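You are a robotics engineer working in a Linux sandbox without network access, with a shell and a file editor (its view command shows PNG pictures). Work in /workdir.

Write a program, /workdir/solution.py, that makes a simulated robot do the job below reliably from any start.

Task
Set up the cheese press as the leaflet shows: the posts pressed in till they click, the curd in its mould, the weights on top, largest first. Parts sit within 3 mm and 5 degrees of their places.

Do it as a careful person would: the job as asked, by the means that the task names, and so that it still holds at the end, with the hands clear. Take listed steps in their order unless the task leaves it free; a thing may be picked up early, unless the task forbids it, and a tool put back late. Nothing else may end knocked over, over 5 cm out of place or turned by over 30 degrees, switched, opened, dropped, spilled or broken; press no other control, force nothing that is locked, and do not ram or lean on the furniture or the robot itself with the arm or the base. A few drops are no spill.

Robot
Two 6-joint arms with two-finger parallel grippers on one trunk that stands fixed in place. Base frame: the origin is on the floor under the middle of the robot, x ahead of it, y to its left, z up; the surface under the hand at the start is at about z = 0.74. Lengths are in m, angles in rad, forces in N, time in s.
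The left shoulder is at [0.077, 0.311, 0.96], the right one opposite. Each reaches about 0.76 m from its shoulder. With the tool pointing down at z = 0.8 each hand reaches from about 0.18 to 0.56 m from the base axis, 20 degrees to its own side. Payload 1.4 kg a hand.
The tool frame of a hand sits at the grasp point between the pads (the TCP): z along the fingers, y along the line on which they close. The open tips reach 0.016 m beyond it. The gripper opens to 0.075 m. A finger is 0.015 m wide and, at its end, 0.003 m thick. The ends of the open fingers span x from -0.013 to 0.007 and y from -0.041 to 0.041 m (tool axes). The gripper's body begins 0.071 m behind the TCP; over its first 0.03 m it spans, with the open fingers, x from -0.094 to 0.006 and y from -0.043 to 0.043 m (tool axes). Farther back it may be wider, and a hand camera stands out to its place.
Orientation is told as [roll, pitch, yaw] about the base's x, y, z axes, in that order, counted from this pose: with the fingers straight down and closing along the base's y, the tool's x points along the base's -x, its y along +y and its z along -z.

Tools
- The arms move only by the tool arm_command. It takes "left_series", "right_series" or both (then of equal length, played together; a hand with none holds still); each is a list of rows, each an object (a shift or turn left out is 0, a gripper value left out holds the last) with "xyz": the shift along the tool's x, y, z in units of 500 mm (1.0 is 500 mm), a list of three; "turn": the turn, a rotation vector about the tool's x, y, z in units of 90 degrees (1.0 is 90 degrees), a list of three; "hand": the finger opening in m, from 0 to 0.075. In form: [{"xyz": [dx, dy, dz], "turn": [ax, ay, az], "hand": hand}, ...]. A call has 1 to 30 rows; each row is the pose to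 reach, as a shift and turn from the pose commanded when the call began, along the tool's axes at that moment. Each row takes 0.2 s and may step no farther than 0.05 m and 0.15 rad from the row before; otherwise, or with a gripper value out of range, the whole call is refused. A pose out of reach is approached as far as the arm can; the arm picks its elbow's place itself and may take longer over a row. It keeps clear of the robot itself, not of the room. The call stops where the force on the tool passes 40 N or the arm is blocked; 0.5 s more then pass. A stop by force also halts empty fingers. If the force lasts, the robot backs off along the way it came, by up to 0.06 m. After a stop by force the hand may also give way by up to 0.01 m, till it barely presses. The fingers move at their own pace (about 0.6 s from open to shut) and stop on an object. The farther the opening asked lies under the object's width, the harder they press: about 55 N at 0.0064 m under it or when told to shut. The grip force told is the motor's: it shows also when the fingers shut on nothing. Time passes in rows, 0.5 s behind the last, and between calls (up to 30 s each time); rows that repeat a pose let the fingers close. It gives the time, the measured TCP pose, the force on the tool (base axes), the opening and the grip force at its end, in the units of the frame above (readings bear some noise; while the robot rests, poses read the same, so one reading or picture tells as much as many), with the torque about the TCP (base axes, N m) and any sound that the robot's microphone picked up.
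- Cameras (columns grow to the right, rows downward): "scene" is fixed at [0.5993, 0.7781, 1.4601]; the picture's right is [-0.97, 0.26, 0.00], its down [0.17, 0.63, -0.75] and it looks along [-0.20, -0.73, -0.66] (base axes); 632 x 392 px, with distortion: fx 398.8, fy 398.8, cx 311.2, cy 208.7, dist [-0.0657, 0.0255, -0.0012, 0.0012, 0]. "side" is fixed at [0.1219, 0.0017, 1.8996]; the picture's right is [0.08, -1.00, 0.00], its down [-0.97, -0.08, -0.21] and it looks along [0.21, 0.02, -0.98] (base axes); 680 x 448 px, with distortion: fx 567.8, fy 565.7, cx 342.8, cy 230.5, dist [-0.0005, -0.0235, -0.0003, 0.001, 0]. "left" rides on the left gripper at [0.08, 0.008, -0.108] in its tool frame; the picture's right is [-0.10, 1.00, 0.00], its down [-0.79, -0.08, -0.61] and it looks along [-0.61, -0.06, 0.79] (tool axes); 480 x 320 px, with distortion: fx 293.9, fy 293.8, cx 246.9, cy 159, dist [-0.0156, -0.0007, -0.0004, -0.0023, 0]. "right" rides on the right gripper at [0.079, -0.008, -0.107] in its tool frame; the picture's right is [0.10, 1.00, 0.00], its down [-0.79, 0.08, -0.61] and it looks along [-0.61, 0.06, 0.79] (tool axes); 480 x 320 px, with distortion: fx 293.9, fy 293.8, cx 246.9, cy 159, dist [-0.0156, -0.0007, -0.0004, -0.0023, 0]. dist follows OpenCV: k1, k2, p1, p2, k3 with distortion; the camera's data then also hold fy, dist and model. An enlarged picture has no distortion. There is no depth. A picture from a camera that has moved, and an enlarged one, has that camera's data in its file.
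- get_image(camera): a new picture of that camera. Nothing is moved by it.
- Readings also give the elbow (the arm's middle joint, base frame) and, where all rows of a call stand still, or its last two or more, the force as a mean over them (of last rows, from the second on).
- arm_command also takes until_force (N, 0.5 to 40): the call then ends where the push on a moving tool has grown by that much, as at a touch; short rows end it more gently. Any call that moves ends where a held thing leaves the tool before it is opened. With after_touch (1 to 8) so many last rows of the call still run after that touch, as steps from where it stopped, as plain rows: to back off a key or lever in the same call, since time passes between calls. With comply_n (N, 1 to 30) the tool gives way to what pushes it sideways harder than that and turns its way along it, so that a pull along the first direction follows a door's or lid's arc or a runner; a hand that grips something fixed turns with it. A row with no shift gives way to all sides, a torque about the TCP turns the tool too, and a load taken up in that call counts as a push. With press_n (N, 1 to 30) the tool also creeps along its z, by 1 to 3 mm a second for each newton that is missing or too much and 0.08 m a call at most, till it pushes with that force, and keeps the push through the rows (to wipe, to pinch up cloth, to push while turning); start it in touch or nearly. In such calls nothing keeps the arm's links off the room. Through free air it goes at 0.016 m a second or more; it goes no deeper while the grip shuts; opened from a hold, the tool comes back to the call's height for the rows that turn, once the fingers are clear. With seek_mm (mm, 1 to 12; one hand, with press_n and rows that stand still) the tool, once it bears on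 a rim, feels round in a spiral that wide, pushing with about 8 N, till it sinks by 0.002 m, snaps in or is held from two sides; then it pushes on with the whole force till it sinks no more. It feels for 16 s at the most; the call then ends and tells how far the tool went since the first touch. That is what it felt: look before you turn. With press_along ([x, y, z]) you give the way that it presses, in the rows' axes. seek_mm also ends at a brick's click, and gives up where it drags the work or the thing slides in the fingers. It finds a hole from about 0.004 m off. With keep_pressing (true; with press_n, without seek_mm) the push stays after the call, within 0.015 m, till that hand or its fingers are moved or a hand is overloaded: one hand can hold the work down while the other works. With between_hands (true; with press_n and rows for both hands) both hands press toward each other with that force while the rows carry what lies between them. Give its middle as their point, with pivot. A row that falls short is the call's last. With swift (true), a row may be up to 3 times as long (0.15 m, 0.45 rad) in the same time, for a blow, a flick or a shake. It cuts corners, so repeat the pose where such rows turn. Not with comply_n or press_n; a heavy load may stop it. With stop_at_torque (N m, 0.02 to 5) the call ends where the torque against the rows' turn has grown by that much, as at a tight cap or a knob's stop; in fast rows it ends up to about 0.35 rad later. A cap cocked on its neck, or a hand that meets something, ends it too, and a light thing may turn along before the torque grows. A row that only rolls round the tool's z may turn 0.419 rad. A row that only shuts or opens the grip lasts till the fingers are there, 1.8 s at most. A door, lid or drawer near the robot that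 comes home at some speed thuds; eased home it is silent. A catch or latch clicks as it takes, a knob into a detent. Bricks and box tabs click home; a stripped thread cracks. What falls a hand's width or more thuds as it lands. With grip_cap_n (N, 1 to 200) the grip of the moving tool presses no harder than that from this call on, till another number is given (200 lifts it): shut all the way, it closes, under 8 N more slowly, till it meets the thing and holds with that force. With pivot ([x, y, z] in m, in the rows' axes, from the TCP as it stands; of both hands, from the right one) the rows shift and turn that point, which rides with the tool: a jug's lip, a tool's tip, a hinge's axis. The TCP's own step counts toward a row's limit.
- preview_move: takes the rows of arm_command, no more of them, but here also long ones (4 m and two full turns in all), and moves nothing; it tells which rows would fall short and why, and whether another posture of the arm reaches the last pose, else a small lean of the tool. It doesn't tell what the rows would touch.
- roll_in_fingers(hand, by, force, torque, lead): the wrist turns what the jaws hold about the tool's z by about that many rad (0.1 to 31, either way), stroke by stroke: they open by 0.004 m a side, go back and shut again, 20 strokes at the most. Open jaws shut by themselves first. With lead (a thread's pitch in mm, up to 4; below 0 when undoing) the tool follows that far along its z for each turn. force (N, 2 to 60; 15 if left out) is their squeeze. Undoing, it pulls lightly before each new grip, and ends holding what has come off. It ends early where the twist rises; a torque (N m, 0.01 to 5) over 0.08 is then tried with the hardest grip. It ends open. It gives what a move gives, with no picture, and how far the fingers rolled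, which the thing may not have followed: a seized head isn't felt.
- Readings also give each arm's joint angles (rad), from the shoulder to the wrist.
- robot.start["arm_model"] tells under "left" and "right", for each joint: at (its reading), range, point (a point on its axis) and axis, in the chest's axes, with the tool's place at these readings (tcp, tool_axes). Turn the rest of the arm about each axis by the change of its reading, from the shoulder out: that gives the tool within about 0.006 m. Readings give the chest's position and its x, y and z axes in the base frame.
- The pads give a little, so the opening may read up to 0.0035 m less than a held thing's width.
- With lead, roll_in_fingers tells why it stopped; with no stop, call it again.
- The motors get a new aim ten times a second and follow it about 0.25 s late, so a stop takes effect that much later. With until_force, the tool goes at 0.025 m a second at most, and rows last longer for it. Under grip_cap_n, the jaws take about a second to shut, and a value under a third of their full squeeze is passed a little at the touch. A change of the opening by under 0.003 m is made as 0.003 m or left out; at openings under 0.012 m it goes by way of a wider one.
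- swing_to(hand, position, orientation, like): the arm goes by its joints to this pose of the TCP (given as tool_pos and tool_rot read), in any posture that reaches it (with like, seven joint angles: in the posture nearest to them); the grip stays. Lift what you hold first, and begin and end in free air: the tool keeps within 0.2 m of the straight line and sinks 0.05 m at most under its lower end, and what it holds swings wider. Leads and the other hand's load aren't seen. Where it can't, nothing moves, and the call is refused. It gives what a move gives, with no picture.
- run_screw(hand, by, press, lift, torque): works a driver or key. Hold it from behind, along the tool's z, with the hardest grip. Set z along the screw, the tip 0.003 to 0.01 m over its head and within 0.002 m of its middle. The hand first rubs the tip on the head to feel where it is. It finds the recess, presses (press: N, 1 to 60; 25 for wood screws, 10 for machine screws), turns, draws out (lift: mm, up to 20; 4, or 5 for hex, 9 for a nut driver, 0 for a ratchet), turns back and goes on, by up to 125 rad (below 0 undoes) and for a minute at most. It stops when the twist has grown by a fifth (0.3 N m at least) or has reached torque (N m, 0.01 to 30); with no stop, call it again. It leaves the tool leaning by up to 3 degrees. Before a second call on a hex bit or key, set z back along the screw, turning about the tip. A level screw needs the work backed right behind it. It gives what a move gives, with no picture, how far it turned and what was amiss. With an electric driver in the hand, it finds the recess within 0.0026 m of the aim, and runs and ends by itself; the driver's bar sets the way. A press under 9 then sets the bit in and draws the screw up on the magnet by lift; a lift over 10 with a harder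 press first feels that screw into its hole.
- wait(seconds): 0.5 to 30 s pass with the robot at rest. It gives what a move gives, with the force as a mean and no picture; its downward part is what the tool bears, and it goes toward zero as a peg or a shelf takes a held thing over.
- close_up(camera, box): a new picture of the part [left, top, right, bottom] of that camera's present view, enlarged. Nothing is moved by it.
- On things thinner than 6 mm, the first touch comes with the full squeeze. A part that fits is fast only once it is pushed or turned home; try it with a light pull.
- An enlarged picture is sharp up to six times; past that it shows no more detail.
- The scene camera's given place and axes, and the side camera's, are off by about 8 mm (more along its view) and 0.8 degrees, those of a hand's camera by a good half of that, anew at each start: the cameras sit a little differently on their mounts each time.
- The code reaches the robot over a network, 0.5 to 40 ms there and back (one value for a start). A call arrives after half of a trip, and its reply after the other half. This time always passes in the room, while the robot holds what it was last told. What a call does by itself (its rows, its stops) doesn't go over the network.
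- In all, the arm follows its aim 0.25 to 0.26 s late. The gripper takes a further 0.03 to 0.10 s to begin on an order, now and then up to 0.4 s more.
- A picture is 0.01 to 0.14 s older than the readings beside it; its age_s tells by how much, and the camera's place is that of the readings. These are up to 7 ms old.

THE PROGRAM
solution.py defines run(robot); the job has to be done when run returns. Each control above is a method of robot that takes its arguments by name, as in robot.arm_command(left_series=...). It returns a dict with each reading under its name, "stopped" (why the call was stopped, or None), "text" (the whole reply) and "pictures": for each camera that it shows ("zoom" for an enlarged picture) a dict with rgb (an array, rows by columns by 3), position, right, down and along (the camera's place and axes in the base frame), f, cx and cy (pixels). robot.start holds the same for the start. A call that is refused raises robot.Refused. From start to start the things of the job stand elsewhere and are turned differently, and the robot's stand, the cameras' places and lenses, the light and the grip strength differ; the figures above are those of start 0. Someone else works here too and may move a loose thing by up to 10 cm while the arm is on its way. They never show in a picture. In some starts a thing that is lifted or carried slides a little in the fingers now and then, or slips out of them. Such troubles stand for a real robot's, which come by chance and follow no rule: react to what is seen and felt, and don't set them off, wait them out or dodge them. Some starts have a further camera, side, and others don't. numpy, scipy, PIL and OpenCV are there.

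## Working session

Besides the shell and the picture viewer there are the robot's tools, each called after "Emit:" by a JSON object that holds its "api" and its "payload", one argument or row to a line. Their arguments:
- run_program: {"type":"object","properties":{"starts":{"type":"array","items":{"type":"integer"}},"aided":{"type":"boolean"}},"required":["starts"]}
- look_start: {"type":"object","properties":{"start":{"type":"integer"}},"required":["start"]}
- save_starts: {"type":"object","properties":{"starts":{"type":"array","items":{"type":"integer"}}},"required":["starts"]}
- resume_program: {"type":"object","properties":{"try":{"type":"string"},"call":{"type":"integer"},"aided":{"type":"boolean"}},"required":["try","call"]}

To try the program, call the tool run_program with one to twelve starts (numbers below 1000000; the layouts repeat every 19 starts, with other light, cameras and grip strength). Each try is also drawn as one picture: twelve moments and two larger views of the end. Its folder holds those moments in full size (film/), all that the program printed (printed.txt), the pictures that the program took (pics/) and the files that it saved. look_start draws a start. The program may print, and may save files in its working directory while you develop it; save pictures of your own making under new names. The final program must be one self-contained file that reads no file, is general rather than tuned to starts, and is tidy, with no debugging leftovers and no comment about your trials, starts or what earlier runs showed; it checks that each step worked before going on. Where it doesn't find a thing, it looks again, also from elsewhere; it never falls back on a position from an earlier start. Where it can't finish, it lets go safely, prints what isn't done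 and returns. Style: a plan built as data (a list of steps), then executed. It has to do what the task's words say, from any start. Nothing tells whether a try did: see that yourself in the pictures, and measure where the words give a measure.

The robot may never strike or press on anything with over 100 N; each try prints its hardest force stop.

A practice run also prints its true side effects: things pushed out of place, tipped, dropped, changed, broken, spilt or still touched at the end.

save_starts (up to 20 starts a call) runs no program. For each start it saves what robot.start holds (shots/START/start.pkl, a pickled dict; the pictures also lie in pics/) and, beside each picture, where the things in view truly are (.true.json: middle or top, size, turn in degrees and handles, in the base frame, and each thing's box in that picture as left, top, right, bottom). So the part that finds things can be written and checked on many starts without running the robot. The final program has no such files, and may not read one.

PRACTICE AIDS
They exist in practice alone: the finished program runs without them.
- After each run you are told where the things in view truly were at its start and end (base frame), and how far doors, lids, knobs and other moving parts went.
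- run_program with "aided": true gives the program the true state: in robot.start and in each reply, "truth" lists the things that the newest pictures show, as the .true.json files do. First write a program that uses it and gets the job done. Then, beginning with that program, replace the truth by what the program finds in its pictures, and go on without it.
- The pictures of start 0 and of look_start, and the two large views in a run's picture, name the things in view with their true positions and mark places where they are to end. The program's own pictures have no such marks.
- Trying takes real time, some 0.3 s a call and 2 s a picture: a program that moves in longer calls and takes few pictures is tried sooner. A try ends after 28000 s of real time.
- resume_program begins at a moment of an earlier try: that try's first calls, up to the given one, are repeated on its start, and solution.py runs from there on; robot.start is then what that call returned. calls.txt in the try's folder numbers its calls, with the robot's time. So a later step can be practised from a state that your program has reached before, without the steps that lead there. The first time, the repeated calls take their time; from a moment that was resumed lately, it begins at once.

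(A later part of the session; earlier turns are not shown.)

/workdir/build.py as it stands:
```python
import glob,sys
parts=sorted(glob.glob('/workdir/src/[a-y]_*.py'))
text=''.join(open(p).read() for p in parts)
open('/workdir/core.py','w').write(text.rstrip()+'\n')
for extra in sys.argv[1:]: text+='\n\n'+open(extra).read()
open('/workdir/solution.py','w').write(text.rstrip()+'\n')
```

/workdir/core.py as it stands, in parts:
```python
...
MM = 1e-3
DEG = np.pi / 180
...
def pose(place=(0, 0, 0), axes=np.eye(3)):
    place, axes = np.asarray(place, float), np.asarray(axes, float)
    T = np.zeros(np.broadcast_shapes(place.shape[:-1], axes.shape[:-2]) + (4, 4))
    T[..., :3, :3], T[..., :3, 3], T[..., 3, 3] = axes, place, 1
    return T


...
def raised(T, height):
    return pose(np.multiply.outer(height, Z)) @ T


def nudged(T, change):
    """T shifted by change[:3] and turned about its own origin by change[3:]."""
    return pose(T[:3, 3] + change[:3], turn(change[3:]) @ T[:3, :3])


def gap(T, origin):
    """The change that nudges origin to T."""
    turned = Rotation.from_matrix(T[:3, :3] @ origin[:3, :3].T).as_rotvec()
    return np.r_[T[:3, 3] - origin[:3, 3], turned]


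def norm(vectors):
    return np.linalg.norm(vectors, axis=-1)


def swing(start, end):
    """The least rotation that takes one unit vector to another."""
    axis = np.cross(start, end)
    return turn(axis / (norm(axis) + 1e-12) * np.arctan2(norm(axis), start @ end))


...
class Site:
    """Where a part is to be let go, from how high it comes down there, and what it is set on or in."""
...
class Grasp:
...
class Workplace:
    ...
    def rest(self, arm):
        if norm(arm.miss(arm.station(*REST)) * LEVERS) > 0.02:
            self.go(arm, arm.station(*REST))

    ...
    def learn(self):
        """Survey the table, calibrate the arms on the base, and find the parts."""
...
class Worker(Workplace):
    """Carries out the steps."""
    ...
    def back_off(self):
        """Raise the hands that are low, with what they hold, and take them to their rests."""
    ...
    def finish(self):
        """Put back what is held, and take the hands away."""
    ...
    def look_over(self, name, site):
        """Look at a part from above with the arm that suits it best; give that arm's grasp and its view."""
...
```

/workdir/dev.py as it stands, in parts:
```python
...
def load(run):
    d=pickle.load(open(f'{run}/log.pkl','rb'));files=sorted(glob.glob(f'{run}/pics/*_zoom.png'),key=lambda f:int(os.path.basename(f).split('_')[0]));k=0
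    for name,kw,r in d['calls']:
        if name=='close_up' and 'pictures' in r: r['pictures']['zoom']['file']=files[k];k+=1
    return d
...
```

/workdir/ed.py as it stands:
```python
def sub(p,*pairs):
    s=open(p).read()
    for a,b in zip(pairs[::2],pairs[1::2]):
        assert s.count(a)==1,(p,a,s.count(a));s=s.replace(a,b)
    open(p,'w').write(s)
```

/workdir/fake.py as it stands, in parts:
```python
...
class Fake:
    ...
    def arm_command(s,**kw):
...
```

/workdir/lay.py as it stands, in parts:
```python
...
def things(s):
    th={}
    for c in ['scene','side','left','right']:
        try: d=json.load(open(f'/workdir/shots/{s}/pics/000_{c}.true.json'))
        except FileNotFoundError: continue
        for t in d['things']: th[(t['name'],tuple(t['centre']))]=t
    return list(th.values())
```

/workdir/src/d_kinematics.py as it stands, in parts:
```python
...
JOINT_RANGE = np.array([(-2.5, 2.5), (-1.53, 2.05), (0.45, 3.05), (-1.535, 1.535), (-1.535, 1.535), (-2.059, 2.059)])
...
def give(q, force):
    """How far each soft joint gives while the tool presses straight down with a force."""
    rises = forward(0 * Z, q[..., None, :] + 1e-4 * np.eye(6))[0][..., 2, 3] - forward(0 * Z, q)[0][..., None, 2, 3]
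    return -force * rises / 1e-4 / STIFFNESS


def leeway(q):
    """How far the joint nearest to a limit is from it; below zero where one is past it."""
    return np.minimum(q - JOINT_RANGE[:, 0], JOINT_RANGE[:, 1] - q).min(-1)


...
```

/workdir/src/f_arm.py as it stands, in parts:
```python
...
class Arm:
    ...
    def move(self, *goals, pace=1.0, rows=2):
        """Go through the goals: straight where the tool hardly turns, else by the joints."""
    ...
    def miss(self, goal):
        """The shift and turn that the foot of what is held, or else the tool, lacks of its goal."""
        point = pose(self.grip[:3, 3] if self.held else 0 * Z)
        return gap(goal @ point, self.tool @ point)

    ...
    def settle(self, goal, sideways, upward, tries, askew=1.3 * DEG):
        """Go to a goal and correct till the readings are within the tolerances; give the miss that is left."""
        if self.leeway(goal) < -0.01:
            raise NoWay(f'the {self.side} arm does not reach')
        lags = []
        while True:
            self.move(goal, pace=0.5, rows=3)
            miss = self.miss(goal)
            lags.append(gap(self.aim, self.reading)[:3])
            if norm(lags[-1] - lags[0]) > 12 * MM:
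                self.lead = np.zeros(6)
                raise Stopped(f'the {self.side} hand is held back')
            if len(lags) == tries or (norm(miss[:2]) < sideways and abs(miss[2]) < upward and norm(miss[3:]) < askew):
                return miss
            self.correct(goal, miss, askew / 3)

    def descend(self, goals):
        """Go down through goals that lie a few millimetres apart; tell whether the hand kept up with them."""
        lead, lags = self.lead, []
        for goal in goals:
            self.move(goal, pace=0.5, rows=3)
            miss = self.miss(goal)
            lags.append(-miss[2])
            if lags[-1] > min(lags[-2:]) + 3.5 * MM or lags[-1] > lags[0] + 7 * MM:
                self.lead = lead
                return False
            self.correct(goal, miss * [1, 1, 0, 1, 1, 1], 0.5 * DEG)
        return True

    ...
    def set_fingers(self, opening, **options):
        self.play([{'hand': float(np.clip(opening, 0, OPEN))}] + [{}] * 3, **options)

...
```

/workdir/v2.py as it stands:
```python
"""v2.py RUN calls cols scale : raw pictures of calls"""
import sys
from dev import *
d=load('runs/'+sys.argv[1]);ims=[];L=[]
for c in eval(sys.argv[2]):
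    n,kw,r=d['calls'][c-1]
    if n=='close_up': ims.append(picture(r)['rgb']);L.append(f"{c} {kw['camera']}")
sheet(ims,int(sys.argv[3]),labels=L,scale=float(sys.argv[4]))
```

```bash
cd /workdir; ls runs/*/out.pkl; python - <<'E'
import pickle,glob,numpy as np
np.set_printoptions(precision=1,suppress=True)
for f in sorted(glob.glob('/workdir/runs/*/out.pkl'))[-2:]:
    o=pickle.load(open(f,'rb'));print(f)
    for e in sorted(o,key=lambda e:round(np.hypot(e['pitch'],e['roll']),1)): print(e['k'],e['mode'],'p %.1f r %.1f'%(e['pitch'],e['roll']),e['true'],np.array(e['kick']),e['rel'],'F %.1f'%e['F2'])
E
```

```text
runs/019_start0/out.pkl
runs/020_start93/out.pkl
runs/021_start93/out.pkl
runs/021_start94/out.pkl
/workdir/runs/021_start93/out.pkl
0 0 p 0.1 r -0.0 (0, 0, 0) [  0.   -1.3 -35. ] 0.062 F 5.7
1 1 p 0.2 r 0.0 (0, 0, 0) [  1.   -1.6 -35. ] 0.053 F 6.2
2 2 p 0.2 r 0.0 (0, 0, 0) [  0.   -1.4 -35. ] 0.062 F 2.5
8 3 p 0.2 r 0.1 (0, 0, 0) [  0.   -1.3 -34. ] 0.062 F 6.5
9 4 p 0.2 r 0.2 (0, 0, 0) [  0.   -1.3 -34. ] 0.053 F 5.5
14 4 p -0.1 r 0.1 (0, 0, 0) [  0.  -1. -35.] 0.062 F 1.7
15 0 p 0.2 r 0.1 (0, 0, 0) [  0.   -1.4 -34. ] 0.053 F 3.9
21 1 p 0.2 r 0.1 (0, 0, 0) [  0.   -1.5 -36. ] 0.053 F 2.3
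7 2 p 0.2 r -0.1 (0, 0, 0) [  0.1  -0.4 -34. ] 0.053 F 6.0
22 2 p 0.3 r -0.0 (0, 0, 0) [  0.  -1. -34.] 0.062 F 3.2
23 3 p 0.3 r 0.1 (0, 0, 0) [  0.   -1.4 -34. ] 0.053 F 2.3
16 1 p 0.4 r -0.0 (0, 0, 0) [ -2.   -1.2 -33. ] 0.062 F 6.1
12 2 p 0.2 r 1.4 (0, 1, 0) [ -0.6   3.3 -32. ] 0.062 F 5.5
19 4 p 0.4 r 1.4 (0, 2, 0) [ -1.6   2.9 -33. ] 0.053 F 5.5
5 0 p -0.2 r 1.6 (0, 2, 0) [  1.1  -0.4 -35. ] 0.053 F 1.3
13 3 p 0.4 r -1.6 (0, 2, 0) [ -0.7  -8.3 -34. ] 0.053 F 6.1
20 0 p 0.2 r -1.6 (0, 2, 0) [ -0.1  -2.3 -33. ] 0.062 F 6.1
6 1 p 0.2 r -1.6 (0, 2, 0) [  0.   -1.2 -33. ] 0.062 F 1.0
4 4 p -1.8 r 0.1 (0, 2, 0) [  2.   -1.4 -34. ] 0.062 F 5.2
11 1 p -2.0 r 0.1 (0, 2, 0) [  2.   -1.5 -34. ] 0.053 F 5.9
18 3 p -1.9 r 0.1 (0, 2, 0) [  0.   -0.6 -34. ] 0.062 F 1.3
3 3 p 2.2 r -0.0 (0, 2, 0) [ -6.2  -2.6 -35. ] 0.053 F 6.5
10 0 p 2.2 r 0.0 (0, 2, 0) [ -1.   -1.2 -34. ] 0.062 F 1.8
17 2 p 2.2 r 0.1 (0, 2, 0) [ -6.2  -2.7 -33. ] 0.053 F 5.7
/workdir/runs/021_start94/out.pkl
8 3 p 0.0 r -0.0 (0, 0, 0) [  0.    0.2 -34. ] 0.062 F 5.1
1 1 p 0.1 r -0.0 (0, 1, 0) [  0.    0.1 -33. ] 0.053 F 5.8
9 4 p 0.2 r 0.1 (0, 0, 0) [  0.    0.1 -34. ] 0.053 F 5.6
2 2 p 0.2 r -0.1 (0, 0, 0) [  0.    0.1 -34. ] 0.062 F 5.9
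7 2 p 0.3 r 0.0 (0, 0, 0) [ -1.9   0.9 -33. ] 0.053 F 6.3
6 1 p 0.3 r -1.5 (0, 1, 0) [  0.2  -2.3 -34. ] 0.062 F 6.1
5 0 p -0.0 r 1.7 (0, 2, 0) [  0.    5.5 -33. ] 0.053 F 6.6
4 4 p -1.8 r 0.0 (0, 2, 0) [  5.   -0.9 -35. ] 0.062 F 5.9
3 3 p 2.0 r 0.1 (0, 2, 0) [ -5.4   0.1 -34. ] 0.053 F 6.3
```

```bash
cd /workdir; python - <<'E'
import pickle,glob,numpy as np
np.set_printoptions(precision=1,suppress=True)
for f in sorted(glob.glob('/workdir/runs/*/out.pkl'))[:3]:
    o=pickle.load(open(f,'rb'));print(f)
    for e in o:
        if np.hypot(e['pitch'],e['roll'])>1: print(e['k'],e['mode'],'p %.1f r %.1f'%(e['pitch'],e['roll']),e['true'],np.array(e['kick']),e['rel'],'F %.1f %.1f F2 %.1f'%(e['F'][0],e['F'][1]*1e3,e['F2']))
E
python - <<'E'
import pickle
d=pickle.load(open('/workdir/runs/021_start93/log.pkl','rb'))
print(' '.join('%s%.1f/%.1f'%('H' if any('hand' in r for r in kw['left_series']) else '',r['left_gripper_width']*1e3,r['left_finger_force']) for n,kw,r in d['calls'][60:260] if 'left_series' in kw))
E
```

```text
/workdir/runs/019_start0/out.pkl
74.9/0.0 74.9/0.1 74.9/0.0 74.9/0.0 74.9/0.1 H67.9/0.0 67.9/0.0 67.9/0.0 67.9/0.1 67.9/0.1 67.9/0.1 H48.4/5.8 48.4/5.9 48.4/5.6 48.4/5.7 H62.4/0.0 H65.5/0.0 65.5/0.0 H68.6/0.2 68.6/0.1 68.6/0.0 68.6/0.1 68.6/0.0 68.6/0.0 68.6/0.0 68.6/0.1 68.6/0.1 68.6/0.0 68.6/0.0 68.6/0.0 H53.4/0.0 H48.4/5.8 48.4/5.7 48.4/6.2 H53.0/0.0 H66.3/0.0 66.3/0.1 H66.3/0.0 66.3/0.1 66.3/0.1 66.3/0.0 66.3/0.0 66.3/0.1 H48.8/3.3 48.8/3.0 48.8/3.0 48.8/2.5 H61.6/0.1 H65.9/0.1 65.9/0.1 H68.6/0.1 68.6/0.0 68.6/0.1 68.6/0.0 68.6/0.0 68.6/0.0 H52.6/0.0 H48.4/6.4 48.4/6.8 48.4/6.2 48.4/6.5 H53.4/0.1 H66.3/0.1 66.3/0.1 H66.3/0.1 66.3/0.0 66.3/0.1 66.3/0.1 66.3/0.0 66.3/0.1 66.3/0.2 66.3/0.1 H48.4/5.4 48.4/5.4 48.4/5.2 H62.4/0.0 H66.3/0.1 66.3/0.0 H66.3/0.1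 66.3/0.0 66.3/0.1 66.3/0.1 66.3/0.2 66.3/0.1 66.3/0.0 66.3/0.0 H48.8/1.4 48.8/2.0 48.8/1.6 48.8/1.3 H52.6/0.1 H65.5/0.0 65.5/0.1 H68.6/0.1 68.6/0.0 68.6/0.1 68.6/0.0 68.6/0.1 68.6/0.1 H52.6/0.2 H48.8/1.3 48.8/1.2 48.8/1.0 48.8/1.0 H61.6/0.0 H65.9/0.0 65.9/0.0 H67.9/0.1 67.9/0.1 67.9/0.0 67.9/0.0 67.9/0.1 67.9/0.0 H48.4/6.0 48.4/5.8 48.4/6.0 H53.4/0.1 H66.3/0.2 66.3/0.1 H66.3/0.1 66.3/0.1 66.3/0.0 66.3/0.1 66.3/0.1 66.3/0.0 H53.4/0.0 H48.4/7.1 48.4/6.9 48.4/6.0 48.4/6.5 H62.4/0.1 H66.3/0.1 66.3/0.0 H66.3/0.0 66.3/0.1 66.3/0.1 66.3/0.2 66.3/0.0 66.3/0.0 66.3/0.0 66.3/0.0 H48.4/5.5 48.4/5.4 48.4/4.5 48.4/5.3 48.4/5.5 H53.4/0.1 H66.3/0.2 66.3/0.0 H66.3/0.1 66.3/0.1 66.3/0.1 66.3/0.0 66.3/0.1 66.3/0.0 H48.8/1.8 48.8/2.6 48.8/2.4 48.8/1.8Traceback (most recent call last):
  File "<stdin>", line 6, in <module>
TypeError: tuple indices must be integers or slices, not str
```

```bash
cd /workdir; python - <<'E'
from ed import sub
sub('src/f_arm.py',
"""            if norm(lags[-1] - lags[0]) > 12 * MM:""","""            if norm(lags[-1] - lags[0]) > 12 * MM and norm(miss[:3]) > 5 * MM:""",
"""            if lags[-1] > min(lags[-2:]) + 3.5 * MM or lags[-1] > lags[0] + 7 * MM:""",
"""            if lags[-1] > np.median(lags[-4:-1] or lags) + 6 * MM:""")
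sub('src/d_kinematics.py',
'''    """How far the joint nearest to a limit is from it; below zero where one is past it."""
    return np.minimum(q - JOINT_RANGE[:, 0], JOINT_RANGE[:, 1] - q).min(-1)''',
'''    """How far the joint nearest to a limit is from it; below zero where one is past it.
    A nearly straight elbow counts as nearer, as it has little reach left to give."""
    return np.minimum((q - JOINT_RANGE[:, 0]) * [1, 1, 0.4, 1, 1, 1], JOINT_RANGE[:, 1] - q).min(-1)''')
E
cat > exp7.py <<'E'
def _run(robot):
    import pickle
    w=Worker(robot);w.learn();out=[];part=w.things['the curd'];arm=w.arms[0]
    site=lambda:Site(raised(part.pose,0.034),0.03,[])
    grasp,view=w.look_over('the curd',site())
    def truth(): return [t for t in arm.reply['truth'] if 'curd' in t['name']][0]
    for k in range(45):
        mode=k%3;part=w.things['the curd'];tool=grasp.tool
        try: w.grasp(Grasp(1,arm,tool),part)
        except Trouble as e:
            print(k,e);w.back_off();grasp,view=w.look_over('the curd',site());continue
        F=arm.reply['left_finger_force'],arm.opening;rest=arm.tool;t0=truth()
        y=rest[:3,1];f=np.cross(y,Z);r0=np.arcsin(y[2])/DEG
        up=pose(rest[:3,3]+0.034*Z,swing(y,y*[1,1,0]/norm(y[:2]))@rest[:3,:3])
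        lean_=[(0,0),(1.5,0),(-1.5,0),(0,1.5),(0,-1.5)][k%5]
        goal=nudged(up,np.r_[0,0,0,(lean_[0]*y+lean_[1]*f)*DEG])
        arm.settle(goal,1.5*MM,1.5*MM,tries=7,askew=0.35*DEG)
        t1=truth();g=gap(arm.tool,up)[3:]/DEG;F2=arm.reply['left_finger_force'],arm.opening
        if mode: arm.set_fingers(arm.opening+(0,0.3,0.6)[mode]*MM)
        F3=arm.reply['left_finger_force'],arm.opening;t15=truth()
        arm.held=None;arm.set_fingers(0.062);t2=truth();arm.set_fingers(0.066);arm.lead=np.zeros(6);arm.move(raised(arm.tool,0.02))
        kick=(np.array(t2['centre'])-t1['centre'])*1e3
        out.append(dict(k=k,mode=mode,F2=F2,F3=F3,r0=r0,pitch=g@y,roll=g@f,true=(t0['tilt'],t1['tilt'],t15['tilt']),slid=(t15['centre'][2]-t1['centre'][2])*1e3,kick=(kick@f,kick@y,kick[2])))
        part.pose=pose(w.origin[:3,3]+(np.array(t2['centre'])-t0['centre']),swing(w.origin[:3,2],Z)@w.origin[:3,:3])
        pickle.dump(out,open('out.pkl','wb'))
    w.finish()
E
python build.py devlog.py exp7.py
```

```text
(no output)
```

Emit:
{"api": "run_program", "payload": {
  "starts": [93,94],
  "aided": true
}}

```text
start 93: the program ran to its end; ended at 1024 s after 801 calls; force stops 0; side effects: none; picture: runs/026_start93/film.png
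truly, at the start (base frame, m): cheese press base middle [0.369, -0.095, 0.757], turned -21.0 degrees; whey dish middle [0.311, 0.12, 0.76], turned 41.0 degrees; cheese mould middle [0.437, 0.162, 0.777], turned -4.0 degrees; round of curd middle [0.463, 0.36, 0.758], turned 126.0 degrees; follower middle [0.382, 0.285, 0.762], turned 89.0 degrees; pusher block middle [0.254, 0.268, 0.762], turned 66.0 degrees; pressing plate middle [0.485, -0.401, 0.799], turned -180.0 degrees; large press weight middle [0.247, -0.366, 0.759], turned 155.0 degrees; middle press weight middle [0.283, -0.49, 0.759], turned 143.0 degrees; small press weight middle [0.336, -0.295, 0.762], turned -36.0 degrees; press post middle [0.51, 0.27, 0.818], turned -90.0 degrees; press post middle [0.51, 0.21, 0.818], turned -90.0 degrees; press post middle [0.51, 0.15, 0.818], turned -90.0 degrees; press post middle [0.51, 0.09, 0.818], turned -90.0 degrees; right cheese board middle [0.405, -0.352, 0.744], turned -91.0 degrees; left cheese board middle [0.405, 0.18, 0.755], turned -90.0 degrees
truly, at the end (base frame, m): cheese press base middle [0.369, -0.095, 0.757], turned -21.0 degrees; whey dish middle [0.311, 0.12, 0.76], turned 41.0 degrees; cheese mould middle [0.437, 0.162, 0.777], turned -4.0 degrees; round of curd middle [0.473, 0.371, 0.758], turned 92.0 degrees; follower middle [0.382, 0.285, 0.762], turned 89.0 degrees; pusher block middle [0.254, 0.268, 0.762], turned 66.0 degrees; pressing plate middle [0.485, -0.401, 0.799], turned -180.0 degrees; large press weight middle [0.247, -0.366, 0.759], turned 155.0 degrees; middle press weight middle [0.283, -0.49, 0.759], turned 143.0 degrees; small press weight middle [0.336, -0.295, 0.762], turned -36.0 degrees; press post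 middle [0.51, 0.27, 0.818], turned -90.0 degrees; press post middle [0.51, 0.21, 0.818], turned -90.0 degrees; press post middle [0.51, 0.15, 0.818], turned -90.0 degrees; press post middle [0.51, 0.09, 0.818], turned -90.0 degrees; right cheese board middle [0.405, -0.352, 0.744], turned -91.0 degrees; left cheese board middle [0.405, 0.18, 0.755], turned -90.0 degrees
calls 801 real 831 cpu 62

start 94: the program ran to its end; ended at 687 s after 517 calls; force stops 0; side effects: none; picture: runs/026_start94/film.png
truly, at the start (base frame, m): cheese press base middle [0.465, 0.008, 0.757], turned -82.0 degrees; whey dish middle [0.375, 0.215, 0.76], turned -90.0 degrees; cheese mould middle [0.488, 0.198, 0.777], turned 83.0 degrees; round of curd middle [0.516, 0.45, 0.758], turned 71.0 degrees; follower middle [0.344, 0.344, 0.762], turned -122.0 degrees; pusher block middle [0.48, 0.285, 0.765], turned -90.0 degrees; pressing plate middle [0.584, -0.324, 0.799], turned 15.0 degrees; large press weight middle [0.305, -0.269, 0.76], turned -3.0 degrees; middle press weight middle [0.364, -0.375, 0.762], turned 121.0 degrees; small press weight middle [0.375, -0.167, 0.762], turned -87.0 degrees; press post middle [0.56, 0.37, 0.818], turned -90.0 degrees; press post middle [0.56, 0.31, 0.818], turned -90.0 degrees; press post middle [0.56, 0.25, 0.818], turned -90.0 degrees; press post middle [0.56, 0.19, 0.818], turned -90.0 degrees; right cheese board middle [0.455, -0.255, 0.744], turned -87.0 degrees; left cheese board middle [0.455, 0.28, 0.755], turned -90.0 degrees
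truly, at the end (base frame, m): cheese press base middle [0.465, 0.008, 0.757], turned -82.0 degrees; whey dish middle [0.375, 0.215, 0.76], turned -90.0 degrees; cheese mould middle [0.488, 0.198, 0.777], turned 83.0 degrees; round of curd middle [0.503, 0.458, 0.758], turned 44.0 degrees; follower middle [0.344, 0.344, 0.762], turned -122.0 degrees; pusher block middle [0.48, 0.285, 0.765], turned -90.0 degrees; pressing plate middle [0.584, -0.324, 0.799], turned 15.0 degrees; large press weight middle [0.305, -0.269, 0.76], turned -3.0 degrees; middle press weight middle [0.364, -0.375, 0.762], turned 121.0 degrees; small press weight middle [0.375, -0.167, 0.762], turned -87.0 degrees; press post middle [0.56, 0.37, 0.818], turned -90.0 degrees; press post middle [0.56, 0.31, 0.818], turned -90.0 degrees; press post middle [0.56, 0.25, 0.818], turned -90.0 degrees; press post middle [0.56, 0.19, 0.818], turned -90.0 degrees; left cheese board middle [0.455, 0.28, 0.755], turned -90.0 degrees; small yellow t-shirt middle [0.783, 0.479, 0.778], its own corners (two of the hem, then the upper outer ends) [[0.783, 0.468, 0.767], [0.797, 0.486, 0.745], [0.724, 0.502, 0.745], [0.865, 0.52, 0.747]], the middle of its top edge [0.79, 0.541, 0.745], 18% lying open
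CRASH e 733, in play
    self.lose()
    ~~~~~~~~~^^
  File "solution.py", line 746, in lose
    raise Trouble(f'it slipped out of the {self.side} hand')
<run_path>.Trouble: it slipped out of the left hand

calls 517 real 574 cpu 51
```

```bash
cd /workdir; cat > t25.py <<'E'
import pickle,glob,sys,numpy as np
np.set_printoptions(precision=1,suppress=True)
for f in sorted(glob.glob('/workdir/runs/%s_*/out.pkl'%sys.argv[1])):
    o=pickle.load(open(f,'rb'));print(f)
    for e in sorted(o,key=lambda e:(e['k']%5,e['mode'])): print(e['k'],'m',e['mode'],'r0 %.1f p %.1f r %.1f'%(e['r0'],e['pitch'],e['roll']),e['true'],np.array(e['kick']),'F %.1f %.1f -> %.1f %.1f slid %.0f'%(e['F2'][0],e['F2'][1]*1e3,e['F3'][0],e['F3'][1]*1e3,e['slid']))
E
python t25.py 026
```

```text
/workdir/runs/026_start93/out.pkl
0 m 0 r0 0.2 p -0.5 r 0.0 (0, 0, 0) [  0.   -0.1 -34. ] F 5.6 48.4 -> 5.6 48.4 slid 0
15 m 0 r0 -0.2 p 0.2 r -0.1 (0, 0, 0) [  0.2   1.1 -35. ] F 6.0 48.8 -> 6.0 48.8 slid 0
30 m 0 r0 0.1 p 0.2 r 0.0 (0, 0, 0) [  0.  -0. -32.] F 5.3 48.4 -> 5.3 48.4 slid 0
10 m 1 r0 -0.1 p 0.1 r 0.1 (0, 0, 0) [ -3.9   0.9 -34. ] F 5.9 48.8 -> 6.3 48.8 slid 0
25 m 1 r0 0.0 p 0.1 r 0.0 (0, 0, 0) [  0.  -0. -33.] F 3.3 48.8 -> 3.3 48.8 slid 0
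40 m 1 r0 0.0 p 0.2 r 0.1 (0, 0, 0) [  0.  -0. -33.] F 5.7 48.8 -> 5.8 48.8 slid 0
5 m 2 r0 0.1 p 0.2 r 0.2 (0, 0, 0) [  0.   -0.1 -33. ] F 5.7 48.4 -> 0.0 48.4 slid -33
20 m 2 r0 0.1 p -0.1 r -0.1 (0, 0, 0) [  1.   -0.2 -35. ] F 4.9 48.4 -> 4.9 48.4 slid 0
35 m 2 r0 -0.1 p 0.2 r -0.1 (0, 0, 0) [  0.   0. -35.] F 5.7 48.4 -> 0.0 49.5 slid -35
6 m 0 r0 -0.0 p 1.5 r 0.1 (0, 2, 2) [ -3.1  -0.3 -34. ] F 6.2 48.4 -> 6.2 48.4 slid 0
21 m 0 r0 0.1 p 1.3 r -0.0 (0, 1, 1) [-11.   -3.8 -35. ] F 5.3 48.4 -> 5.3 48.4 slid 0
36 m 0 r0 0.1 p 1.5 r -0.0 (0, 2, 2) [ -5.1  -0.  -34. ] F 5.3 48.8 -> 5.3 48.8 slid 0
1 m 1 r0 0.0 p 1.8 r 0.0 (0, 2, 2) [ -1.    0.2 -33. ] F 5.4 48.4 -> 5.6 48.4 slid 0
16 m 1 r0 -0.0 p 1.3 r -0.1 (0, 1, 1) [ -5.1   0.1 -35. ] F 5.6 48.8 -> 6.4 48.8 slid 0
31 m 1 r0 0.1 p 1.3 r 0.0 (0, 1, 0) [ -3.1  -0.4 -35. ] F 5.4 48.4 -> 0.2 46.4 slid -35
11 m 2 r0 -0.1 p 1.6 r 0.0 (0, 1, 1) [ -3.7   1.9 -35. ] F 5.8 48.8 -> 5.8 48.8 slid 0
26 m 2 r0 -0.2 p 1.8 r 0.1 (0, 2, 2) [ -1.2  -0.6 -33. ] F 1.8 49.1 -> 1.5 49.1 slid 0
41 m 2 r0 0.1 p 1.5 r 0.1 (0, 2, 0) [ -4.9   1.  -34. ] F 5.9 48.8 -> 0.0 48.8 slid -34
12 m 0 r0 -0.0 p -1.3 r -0.0 (0, 1, 1) [  6.1  -0.2 -32. ] F 5.1 48.8 -> 5.1 48.8 slid 0
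27 m 0 r0 -0.1 p -1.4 r -0.1 (0, 1, 1) [  5.5   1.9 -35. ] F 6.0 48.8 -> 6.0 48.8 slid 0
42 m 0 r0 0.0 p -1.3 r 0.0 (0, 1, 1) [ 11.9  -1.5 -34. ] F 5.6 48.8 -> 5.6 48.8 slid 0
7 m 1 r0 0.0 p -1.7 r -0.1 (0, 2, 0) [  6.1  -0.3 -35. ] F 5.9 48.8 -> 0.0 49.5 slid -35
22 m 1 r0 0.0 p -1.4 r -0.1 (0, 1, 1) [  0.  -0. -34.] F 2.2 48.8 -> 1.9 48.8 slid 0
37 m 1 r0 0.1 p -1.6 r 0.0 (0, 2, 2) [  1.2   0.7 -33. ] F 5.5 48.8 -> 5.7 48.8 slid 0
2 m 2 r0 0.0 p -1.4 r -0.1 (0, 1, 1) [  7.5   1.5 -34. ] F 5.7 48.4 -> 6.3 48.4 slid 0
17 m 2 r0 0.2 p -1.4 r 0.0 (0, 2, 0) [  6.3   0.6 -35. ] F 6.0 48.4 -> 0.2 48.4 slid -35
32 m 2 r0 -0.0 p -1.4 r 0.1 (0, 1, 0) [  3.4   1.3 -35. ] F 6.0 48.8 -> 0.2 49.5 slid -35
3 m 0 r0 -0.1 p -0.4 r 1.5 (0, 2, 2) [  2.    4.7 -36. ] F 5.3 48.8 -> 5.3 48.8 slid 0
18 m 0 r0 -0.0 p 0.2 r 1.4 (0, 1, 1) [ -0.8   1.2 -34. ] F 1.8 48.8 -> 1.8 48.8 slid 0
33 m 0 r0 0.0 p 0.1 r 1.7 (0, 2, 2) [  0.6   2.9 -34. ] F 5.8 48.8 -> 5.8 48.8 slid 0
13 m 1 r0 0.1 p 0.2 r 1.5 (0, 1, 0) [ -0.5   7.2 -34. ] F 5.9 48.8 -> 0.0 48.8 slid -34
28 m 1 r0 0.0 p 0.2 r 1.5 (0, 1, 1) [ -0.7   6.3 -34. ] F 5.1 48.8 -> 6.1 48.8 slid 0
43 m 1 r0 0.1 p 0.1 r 1.7 (0, 2, 0) [ -0.4   3.1 -35. ] F 6.3 48.4 -> 0.0 48.4 slid -35
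8 m 2 r0 -0.0 p 0.1 r 1.6 (0, 1, 0) [  0.6   2.9 -36. ] F 6.0 48.8 -> 0.2 49.5 slid -36
23 m 2 r0 -0.0 p 0.0 r 1.7 (0, 2, 0) [ -1.7   6.5 -35. ] F 5.9 48.4 -> 0.0 48.4 slid -35
38 m 2 r0 0.1 p 0.2 r 1.7 (0, 2, 2) [ -0.8   1.1 -33. ] F 5.7 48.8 -> 6.1 48.8 slid 0
9 m 0 r0 0.2 p 0.2 r -1.4 (0, 2, 2) [ -0.2  -1.1 -33. ] F 5.5 48.8 -> 5.5 48.8 slid 0
24 m 0 r0 0.2 p 0.1 r -1.3 (0, 2, 2) [  1.5  -7.6 -33. ] F 5.8 48.4 -> 5.8 48.4 slid 0
39 m 0 r0 0.2 p -0.0 r -1.7 (0, 2, 2) [ -0.2  -1.1 -35. ] F 5.4 48.8 -> 5.4 48.8 slid 0
4 m 1 r0 0.0 p -0.1 r -1.5 (0, 1, 0) [  0.1  -4.1 -35. ] F 5.8 48.4 -> 0.0 48.4 slid -35
19 m 1 r0 0.1 p -0.2 r -1.5 (0, 2, 0) [  1.7  -6.6 -34. ] F 5.9 48.4 -> 0.0 48.4 slid -34
34 m 1 r0 0.2 p 0.3 r -1.5 (0, 1, 0) [ -1.5  -7.  -33. ] F 5.8 48.8 -> 0.0 49.5 slid -33
14 m 2 r0 0.1 p 0.3 r -1.5 (0, 2, 0) [ -0.8  -4.  -34. ] F 5.5 48.8 -> 0.1 48.8 slid -34
29 m 2 r0 0.1 p -0.2 r -1.6 (0, 1, 0) [ -0.5  -7.1 -35. ] F 6.0 48.4 -> 0.1 48.4 slid -35
44 m 2 r0 0.1 p 0.3 r -1.7 (0, 2, 0) [ -0.5  -7.1 -33. ] F 5.8 48.4 -> 0.0 49.1 slid -33
/workdir/runs/026_start94/out.pkl
0 m 0 r0 -0.0 p 0.1 r -0.1 (0, 0, 0) [  0.3   1.  -33. ] F 1.1 49.3 -> 1.1 49.3 slid 0
15 m 0 r0 -0.1 p 0.2 r 0.1 (0, 0, 0) [ -0.6   4.5 -34. ] F 4.6 48.2 -> 4.6 48.2 slid 0
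10 m 1 r0 -0.0 p 0.1 r -0.1 (0, 0, 0) [ -1.3  -0.6 -34. ] F 5.4 48.2 -> 6.0 48.2 slid 0
25 m 1 r0 -0.0 p 0.3 r 0.2 (0, 0, 0) [  0.3   1.  -33. ] F 4.8 48.2 -> 5.3 48.2 slid 0
5 m 2 r0 0.0 p 0.3 r -0.1 (0, 0, 0) [  0.  -0. -33.] F 5.6 48.2 -> 0.0 48.2 slid -33
20 m 2 r0 -0.1 p 0.1 r 0.1 (0, 0, 0) [  0.    0.1 -35. ] F 5.7 48.2 -> 6.0 48.2 slid 0
6 m 0 r0 -0.1 p 1.6 r -0.1 (0, 2, 2) [ -4.1   0.4 -35. ] F 6.0 48.2 -> 6.0 48.2 slid 0
21 m 0 r0 0.1 p 1.8 r 0.0 (0, 2, 2) [ -3.2  -0.1 -33. ] F 6.2 48.6 -> 6.2 48.6 slid 0
1 m 1 r0 -0.0 p 1.5 r -0.0 (0, 2, 0) [ -2.2  -0.3 -33. ] F 6.0 48.6 -> 0.1 48.6 slid -33
16 m 1 r0 -0.0 p 1.7 r -0.1 (0, 2, 2) [ -8.2   0.7 -36. ] F 5.9 48.2 -> 5.6 48.2 slid 0
11 m 2 r0 -0.0 p 1.5 r -0.1 (0, 1, 1) [  0.   0. -33.] F 2.2 48.6 -> 1.8 48.6 slid 0
12 m 0 r0 -0.0 p -1.3 r 0.1 (0, 1, 1) [  2.2   0.3 -33. ] F 6.3 48.2 -> 6.3 48.2 slid 0
7 m 1 r0 -0.1 p -1.8 r -0.0 (0, 2, 0) [  4.4   0.7 -33. ] F 6.0 48.2 -> 0.1 49.3 slid -33
22 m 1 r0 -0.0 p -1.3 r 0.0 (0, 1, 1) [  4.4   0.6 -35. ] F 4.5 48.2 -> 3.6 48.2 slid 0
2 m 2 r0 -0.0 p -1.4 r 0.0 (0, 1, 0) [  6.6   0.9 -33. ] F 6.3 48.6 -> 0.1 48.6 slid -33
17 m 2 r0 0.0 p -1.5 r 0.1 (0, 1, 0) [  4.7   1.6 -32. ] F 6.5 48.6 -> 0.0 48.6 slid -32
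3 m 0 r0 0.0 p 0.1 r 1.6 (0, 2, 2) [  0.3   0.9 -34. ] F 4.1 48.2 -> 4.1 48.2 slid 0
18 m 0 r0 -0.0 p 0.3 r 1.6 (0, 2, 2) [  0.6   1.9 -34. ] F 5.5 48.6 -> 5.5 48.6 slid 0
13 m 1 r0 -0.0 p 0.1 r 1.3 (0, 1, 1) [  0.3   0.9 -34. ] F 1.6 48.6 -> 2.3 48.6 slid 0
8 m 2 r0 0.1 p 0.0 r 1.6 (0, 2, 2) [ -0.6   1.2 -36. ] F 3.0 48.2 -> 2.5 48.2 slid 0
23 m 2 r0 -0.1 p -0.1 r 1.8 (0, 2, 2) [  1.    6.1 -34. ] F 5.1 48.2 -> 4.8 48.2 slid 0
9 m 0 r0 0.0 p 0.2 r -1.5 (0, 2, 2) [  0.9  -3.5 -34. ] F 5.3 48.2 -> 5.3 48.2 slid 0
24 m 0 r0 -0.1 p 0.1 r -1.8 (0, 2, 2) [  4.1  -6.6 -36. ] F 5.9 48.2 -> 5.9 48.2 slid 0
4 m 1 r0 -0.1 p -0.3 r -1.6 (0, 2, 2) [ -0.3  -0.9 -35. ] F 1.8 48.6 -> 1.6 48.6 slid 0
19 m 1 r0 0.1 p 0.2 r -1.7 (0, 2, 2) [ -0.7  -5.1 -35. ] F 4.8 48.6 -> 5.5 48.6 slid 0
14 m 2 r0 0.1 p 0.2 r -1.6 (0, 2, 2) [  0.  -0. -33.] F 4.3 48.2 -> 4.9 48.2 slid 0
```

```bash
cd /workdir; grep -n "closed" runs/026_start93/notes.txt | head -2;  grep -n "closed" runs/026_start94/notes.txt | head -2; cat > exp8.py <<'E'
def run(robot):
    def f(o,rows=3,**k):
        r=robot.arm_command(left_series=[{'hand':o}]+[{}]*rows,**k);return round(r['left_gripper_width']*1e3,1),r['left_finger_force']
    w=robot.start['left_gripper_width'];print(w,robot.start['left_finger_force'])
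    for cap in (1,200):
        for d in (0,0.2,0.4,0.6,0.8,1.0):
            L=[]
            for k in range(5):
                f(w+0.006,1,grip_cap_n=cap);L.append(f(w+d*1e-3,grip_cap_n=cap))
            print(cap,d,' '.join('%.1f/%.1f'%x for x in L))
    for up in (4,4.5,5,5.5,6,6.5,7):
        L=[]
        for k in range(5):
            f(w+up*1e-3,1);L.append(f(0,grip_cap_n=1))
        print('from',up,' '.join('%.1f/%.1f'%x for x in L))
    f(0.068)
E
cp exp8.py solution.py
```

```text
5:#92 closed 48.4 mm 5.6 N
9:#111 closed 48.4 mm 5.8 N
5:#96 closed 49.3 mm 0.7 N
9:#110 closed 48.6 mm 6.1 N
```

Emit:
{"api": "resume_program", "payload": {
  "try": "026_start93",
  "call": 92
}}

```text
start 93: the program ran to its end; ended at 442 s after 191 calls; force stops 0; side effects: none; picture: runs/027_start93/film.png
truly, at the start (base frame, m): cheese press base middle [0.369, -0.095, 0.757], turned -21.0 degrees; whey dish middle [0.311, 0.12, 0.76], turned 41.0 degrees; cheese mould middle [0.437, 0.162, 0.777], turned -4.0 degrees; round of curd middle [0.463, 0.36, 0.758], turned 126.0 degrees; follower middle [0.382, 0.285, 0.762], turned 89.0 degrees; pusher block middle [0.254, 0.268, 0.762], turned 66.0 degrees; pressing plate middle [0.485, -0.401, 0.799], turned -180.0 degrees; large press weight middle [0.247, -0.366, 0.759], turned 155.0 degrees; middle press weight middle [0.283, -0.49, 0.759], turned 143.0 degrees; small press weight middle [0.336, -0.295, 0.762], turned -36.0 degrees; press post middle [0.51, 0.27, 0.818], turned -90.0 degrees; press post middle [0.51, 0.21, 0.818], turned -90.0 degrees; press post middle [0.51, 0.15, 0.818], turned -90.0 degrees; press post middle [0.51, 0.09, 0.818], turned -90.0 degrees; right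 cheese board middle [0.405, -0.352, 0.744], turned -91.0 degrees; left cheese board middle [0.405, 0.18, 0.755], turned -90.0 degrees
truly, at the end (base frame, m): cheese press base middle [0.369, -0.095, 0.757], turned -21.0 degrees; whey dish middle [0.311, 0.12, 0.76], turned 41.0 degrees; cheese mould middle [0.437, 0.162, 0.777], turned -4.0 degrees; round of curd middle [0.464, 0.359, 0.758], turned 126.0 degrees; follower middle [0.382, 0.285, 0.762], turned 89.0 degrees; pusher block middle [0.254, 0.268, 0.762], turned 66.0 degrees; pressing plate middle [0.485, -0.401, 0.799], turned -180.0 degrees; large press weight middle [0.247, -0.366, 0.759], turned 155.0 degrees; middle press weight middle [0.283, -0.49, 0.759], turned 143.0 degrees; small press weight middle [0.336, -0.295, 0.762], turned -36.0 degrees; press post middle [0.51, 0.27, 0.818], turned -90.0 degrees; press post middle [0.51, 0.21, 0.818], turned -90.0 degrees; press post middle [0.51, 0.15, 0.818], turned -90.0 degrees; press post middle [0.51, 0.09, 0.818], turned -90.0 degrees; left cheese board middle [0.405, 0.18, 0.755], turned -90.0 degrees; ironing basket middle [0.73, 0.387, 0.762], turned 0.0 degrees
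0.0484 5.8
1 0 48.4/5.5 48.8/2.5 48.4/4.4 48.4/5.6 48.8/2.0
1 0.2 48.8/4.1 48.4/5.3 48.4/5.2 48.4/5.5 48.8/2.2
1 0.4 48.4/4.2 48.4/5.8 48.8/1.5 48.4/4.3 48.4/4.7
1 0.6 48.4/5.5 48.4/5.3 48.4/5.5 48.4/4.9 48.8/2.0
1 0.8 48.4/4.3 48.4/4.6 48.4/4.8 48.4/5.9 48.4/5.9
1 1.0 48.8/2.6 48.4/4.9 48.8/1.5 49.1/0.5 49.9/0.0
200 0 48.8/3.9 47.2/46.8 48.8/2.5 48.0/11.6 48.8/3.2
200 0.2 48.8/0.9 49.1/0.8 49.1/0.2 48.0/11.0 49.1/0.0
200 0.4 49.1/0.5 49.1/0.1 49.1/0.1 49.1/0.1 49.1/0.0
200 0.6 49.1/0.1 49.1/0.0 49.1/0.1 49.1/0.2 49.1/0.1
200 0.8 49.1/0.0 49.1/0.1 49.1/0.0 49.1/0.0 49.1/0.0
200 1.0 49.1/0.0 49.1/0.0 49.1/0.0 49.1/0.0 49.1/0.0
from 4 48.8/3.0 48.8/1.1 49.1/0.7 48.8/3.2 48.8/1.9
from 4.5 49.1/1.0 48.4/5.9 48.4/5.9 48.4/6.1 48.4/5.6
from 5 48.4/6.1 48.4/6.0 48.4/5.5 48.4/5.7 48.4/6.1
from 5.5 48.8/2.2 48.4/5.7 48.4/5.4 48.4/6.1 48.8/2.3
from 6 48.4/4.4 48.4/5.1 48.4/5.7 48.4/5.0 48.4/5.4
from 6.5 48.4/5.5 48.8/2.5 48.4/3.9 48.4/4.9 48.8/2.1
from 7 48.8/1.7 48.8/3.7 48.8/1.5 49.1/0.9 48.8/4.1
```

```bash
cd /workdir; cat > t26.py <<'E'
"""final true offsets from the last truth of each thing in a log"""
import pickle,sys,glob,numpy as np
np.set_printoptions(precision=0,suppress=True,linewidth=200)
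for run in sorted(sum([glob.glob('runs/'+p+'_*') for p in sys.argv[1:]],[])):
    d=pickle.load(open(run+'/log.pkl','rb'));last={};posts=[]
    for n,kw,r in d['calls']:
        T=r.get('truth') or []
        for t in T: last[t['name']]=t
        P=[t for t in T if t['name']=='press post']
        if len(P)==4: posts=P
    b=last['cheese press base'];c=np.array(b['centre'])*1e3;a=np.radians(b['yaw']);R=np.array([[np.cos(a),np.sin(a)],[-np.sin(a),np.cos(a)]])
    s=' '.join('%s %.1f'%(k.split()[0][:5],np.hypot(*(np.array(t['centre'])*1e3-c)[:2])) for k,t in last.items() if any(w in k for w in ('dish','mould','curd','follower','pusher','plate','weight')))
    print(run[5:],s,'|',' '.join('%s/%d'%((np.abs(R@(np.array(t['centre'])*1e3-c)[:2])-[82,52]).round(),t['tilt']) for t in posts))
E
python t26.py 025
```

```text
025_start114 whey 1.0 chees 0.0 round 1.4 follo 1.0 pushe 1.4 press 2.2 large 2.2 middl 2.2 small 3.2 | [-0. -0.]/0 [0. 0.]/0 [-1.  0.]/0 [-0. -0.]/0
025_start115 whey 1.4 chees 1.4 round 3.2 follo 1.0 pushe 1.0 press 1.4 large 313.6 middl 403.9 small 210.2 | [0. 0.]/0 [-0. -0.]/0 [-0. -0.]/0 [0. 0.]/0
025_start117 whey 0.0 chees 0.0 round 1.4 follo 1.0 pushe 1.0 press 1.0 large 1.4 middl 1.4 small 2.2 | [-0.  0.]/0 [-1.  0.]/0 [ 0. -0.]/0 [-0.  0.]/0
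025_start120 whey 1.0 chees 1.0 round 1.4 follo 1.4 pushe 1.4 press 0.0 large 277.4 middl 376.6 small 198.2 | [-1. -0.]/0 [ 1. -1.]/0 [0. 0.]/0 [0. 1.]/0
025_start121 whey 1.0 chees 0.0 round 1.4 follo 1.0 pushe 1.4 press 1.4 large 1.0 middl 1.0 small 1.0 | [ 0. -0.]/0 [0. 0.]/0 [0. 0.]/0 [ 0. -0.]/0
025_start123 whey 1.4 chees 2.2 round 3.0 follo 1.0 pushe 0.0 press 407.7 large 272.7 middl 376.7 small 154.6 | [-0. -0.]/0 [ 0. -0.]/0 [ 0. -0.]/0 [ 1. -0.]/0
025_start124 whey 1.0 chees 1.4 round 3.2 follo 1.4 pushe 1.4 press 1.0 large 1.4 middl 1.0 small 1.4 | [-0. -0.]/0 [-1.  0.]/0 [-0.  1.]/0 [ 1. -1.]/0
025_start125 whey 1.0 chees 1.0 round 0.0 follo 0.0 pushe 0.0 press 1.4 large 0.0 middl 1.4 small 0.0 | [ 1. -0.]/0 [-0.  0.]/0 [-0.  0.]/0 [ 1. -0.]/0
025_start129 whey 1.4 chees 0.0 round 1.4 follo 1.0 pushe 1.0 press 1.0 large 1.0 middl 1.0 small 1.4 | [-0.  1.]/0 [-0. -0.]/0 [ 0. -1.]/0 [-0.  1.]/0
025_start130 whey 1.0 chees 1.0 round 1.4 follo 1.4 pushe 1.4 press 1.4 large 1.0 middl 1.0 small 2.2 | [-0.  0.]/0 [ 1. -1.]/0 [0. 0.]/0 [-1.  1.]/0
025_start131 whey 1.4 chees 0.0 round 1.4 follo 1.0 pushe 1.0 press 1.0 large 2.2 middl 1.0 small 1.4 | [ 1. -1.]/0 [-0.  1.]/0 [-0. -0.]/0 [0. 0.]/0
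025_start132 whey 1.0 chees 1.4 round 2.2 follo 1.0 pushe 2.0 press 1.0 large 1.4 middl 2.0 small 2.2 | [0. 0.]/0 [ 1. -1.]/0 [ 1. -1.]/0 [-1.  0.]/0
```

```bash
cd /workdir; cat v1.py; head -3 runs/025_start115/notes.txt | cut -c1-600;  OMP_NUM_THREADS=1 python v2.py 025_start115 '[586,589,593,598]' 2 1.2
```

```text
from replay import *
from dev import sheet
import sys
run=sys.argv[1];calls=eval(sys.argv[2]);sc=float(sys.argv[3]) if len(sys.argv)>3 else 1
m,F,r=record(run,run+'/sol.py',max(calls)+1,min(calls))
ims=[];lab=[]
for c in calls:
    fs=[f for f in F if f['call']==c]
    f=fs[-1] if fs[-1]['who']=='measure' else max(fs,key=lambda f:f['q'][0])
    for i in range(len(f['views'])): ims.append(paint(m,f,i,sc));lab.append(f"{c} {f['who']} {f['q'][0]:.2f}")
sheet(ims,2,labels=lab)
the base [278  75 758]/0 the rack [456 329 761]/1 post 1 [453 239 820]/1 post 2 [456 299 820]/1 post 3 [459 359 820]/1 post 4 [462 419 820]/1 the plate [ 438 -309  784]/0 the dish [271 273 760]/0 the mould [375 250 779]/1 the curd [471 510 764]/2 the follower [267 420 763]/2 the pusher [373 329 766]/1 the middle weight [ 243 -328  764]/0 the small weight [ 270 -135  764]/0 the large weight [ 208 -235  761]/12
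#84 ===== Put the dish
#86 spot q 0.95 [-1.4  0.8  0.4] lean 0.2 z 749.5
```

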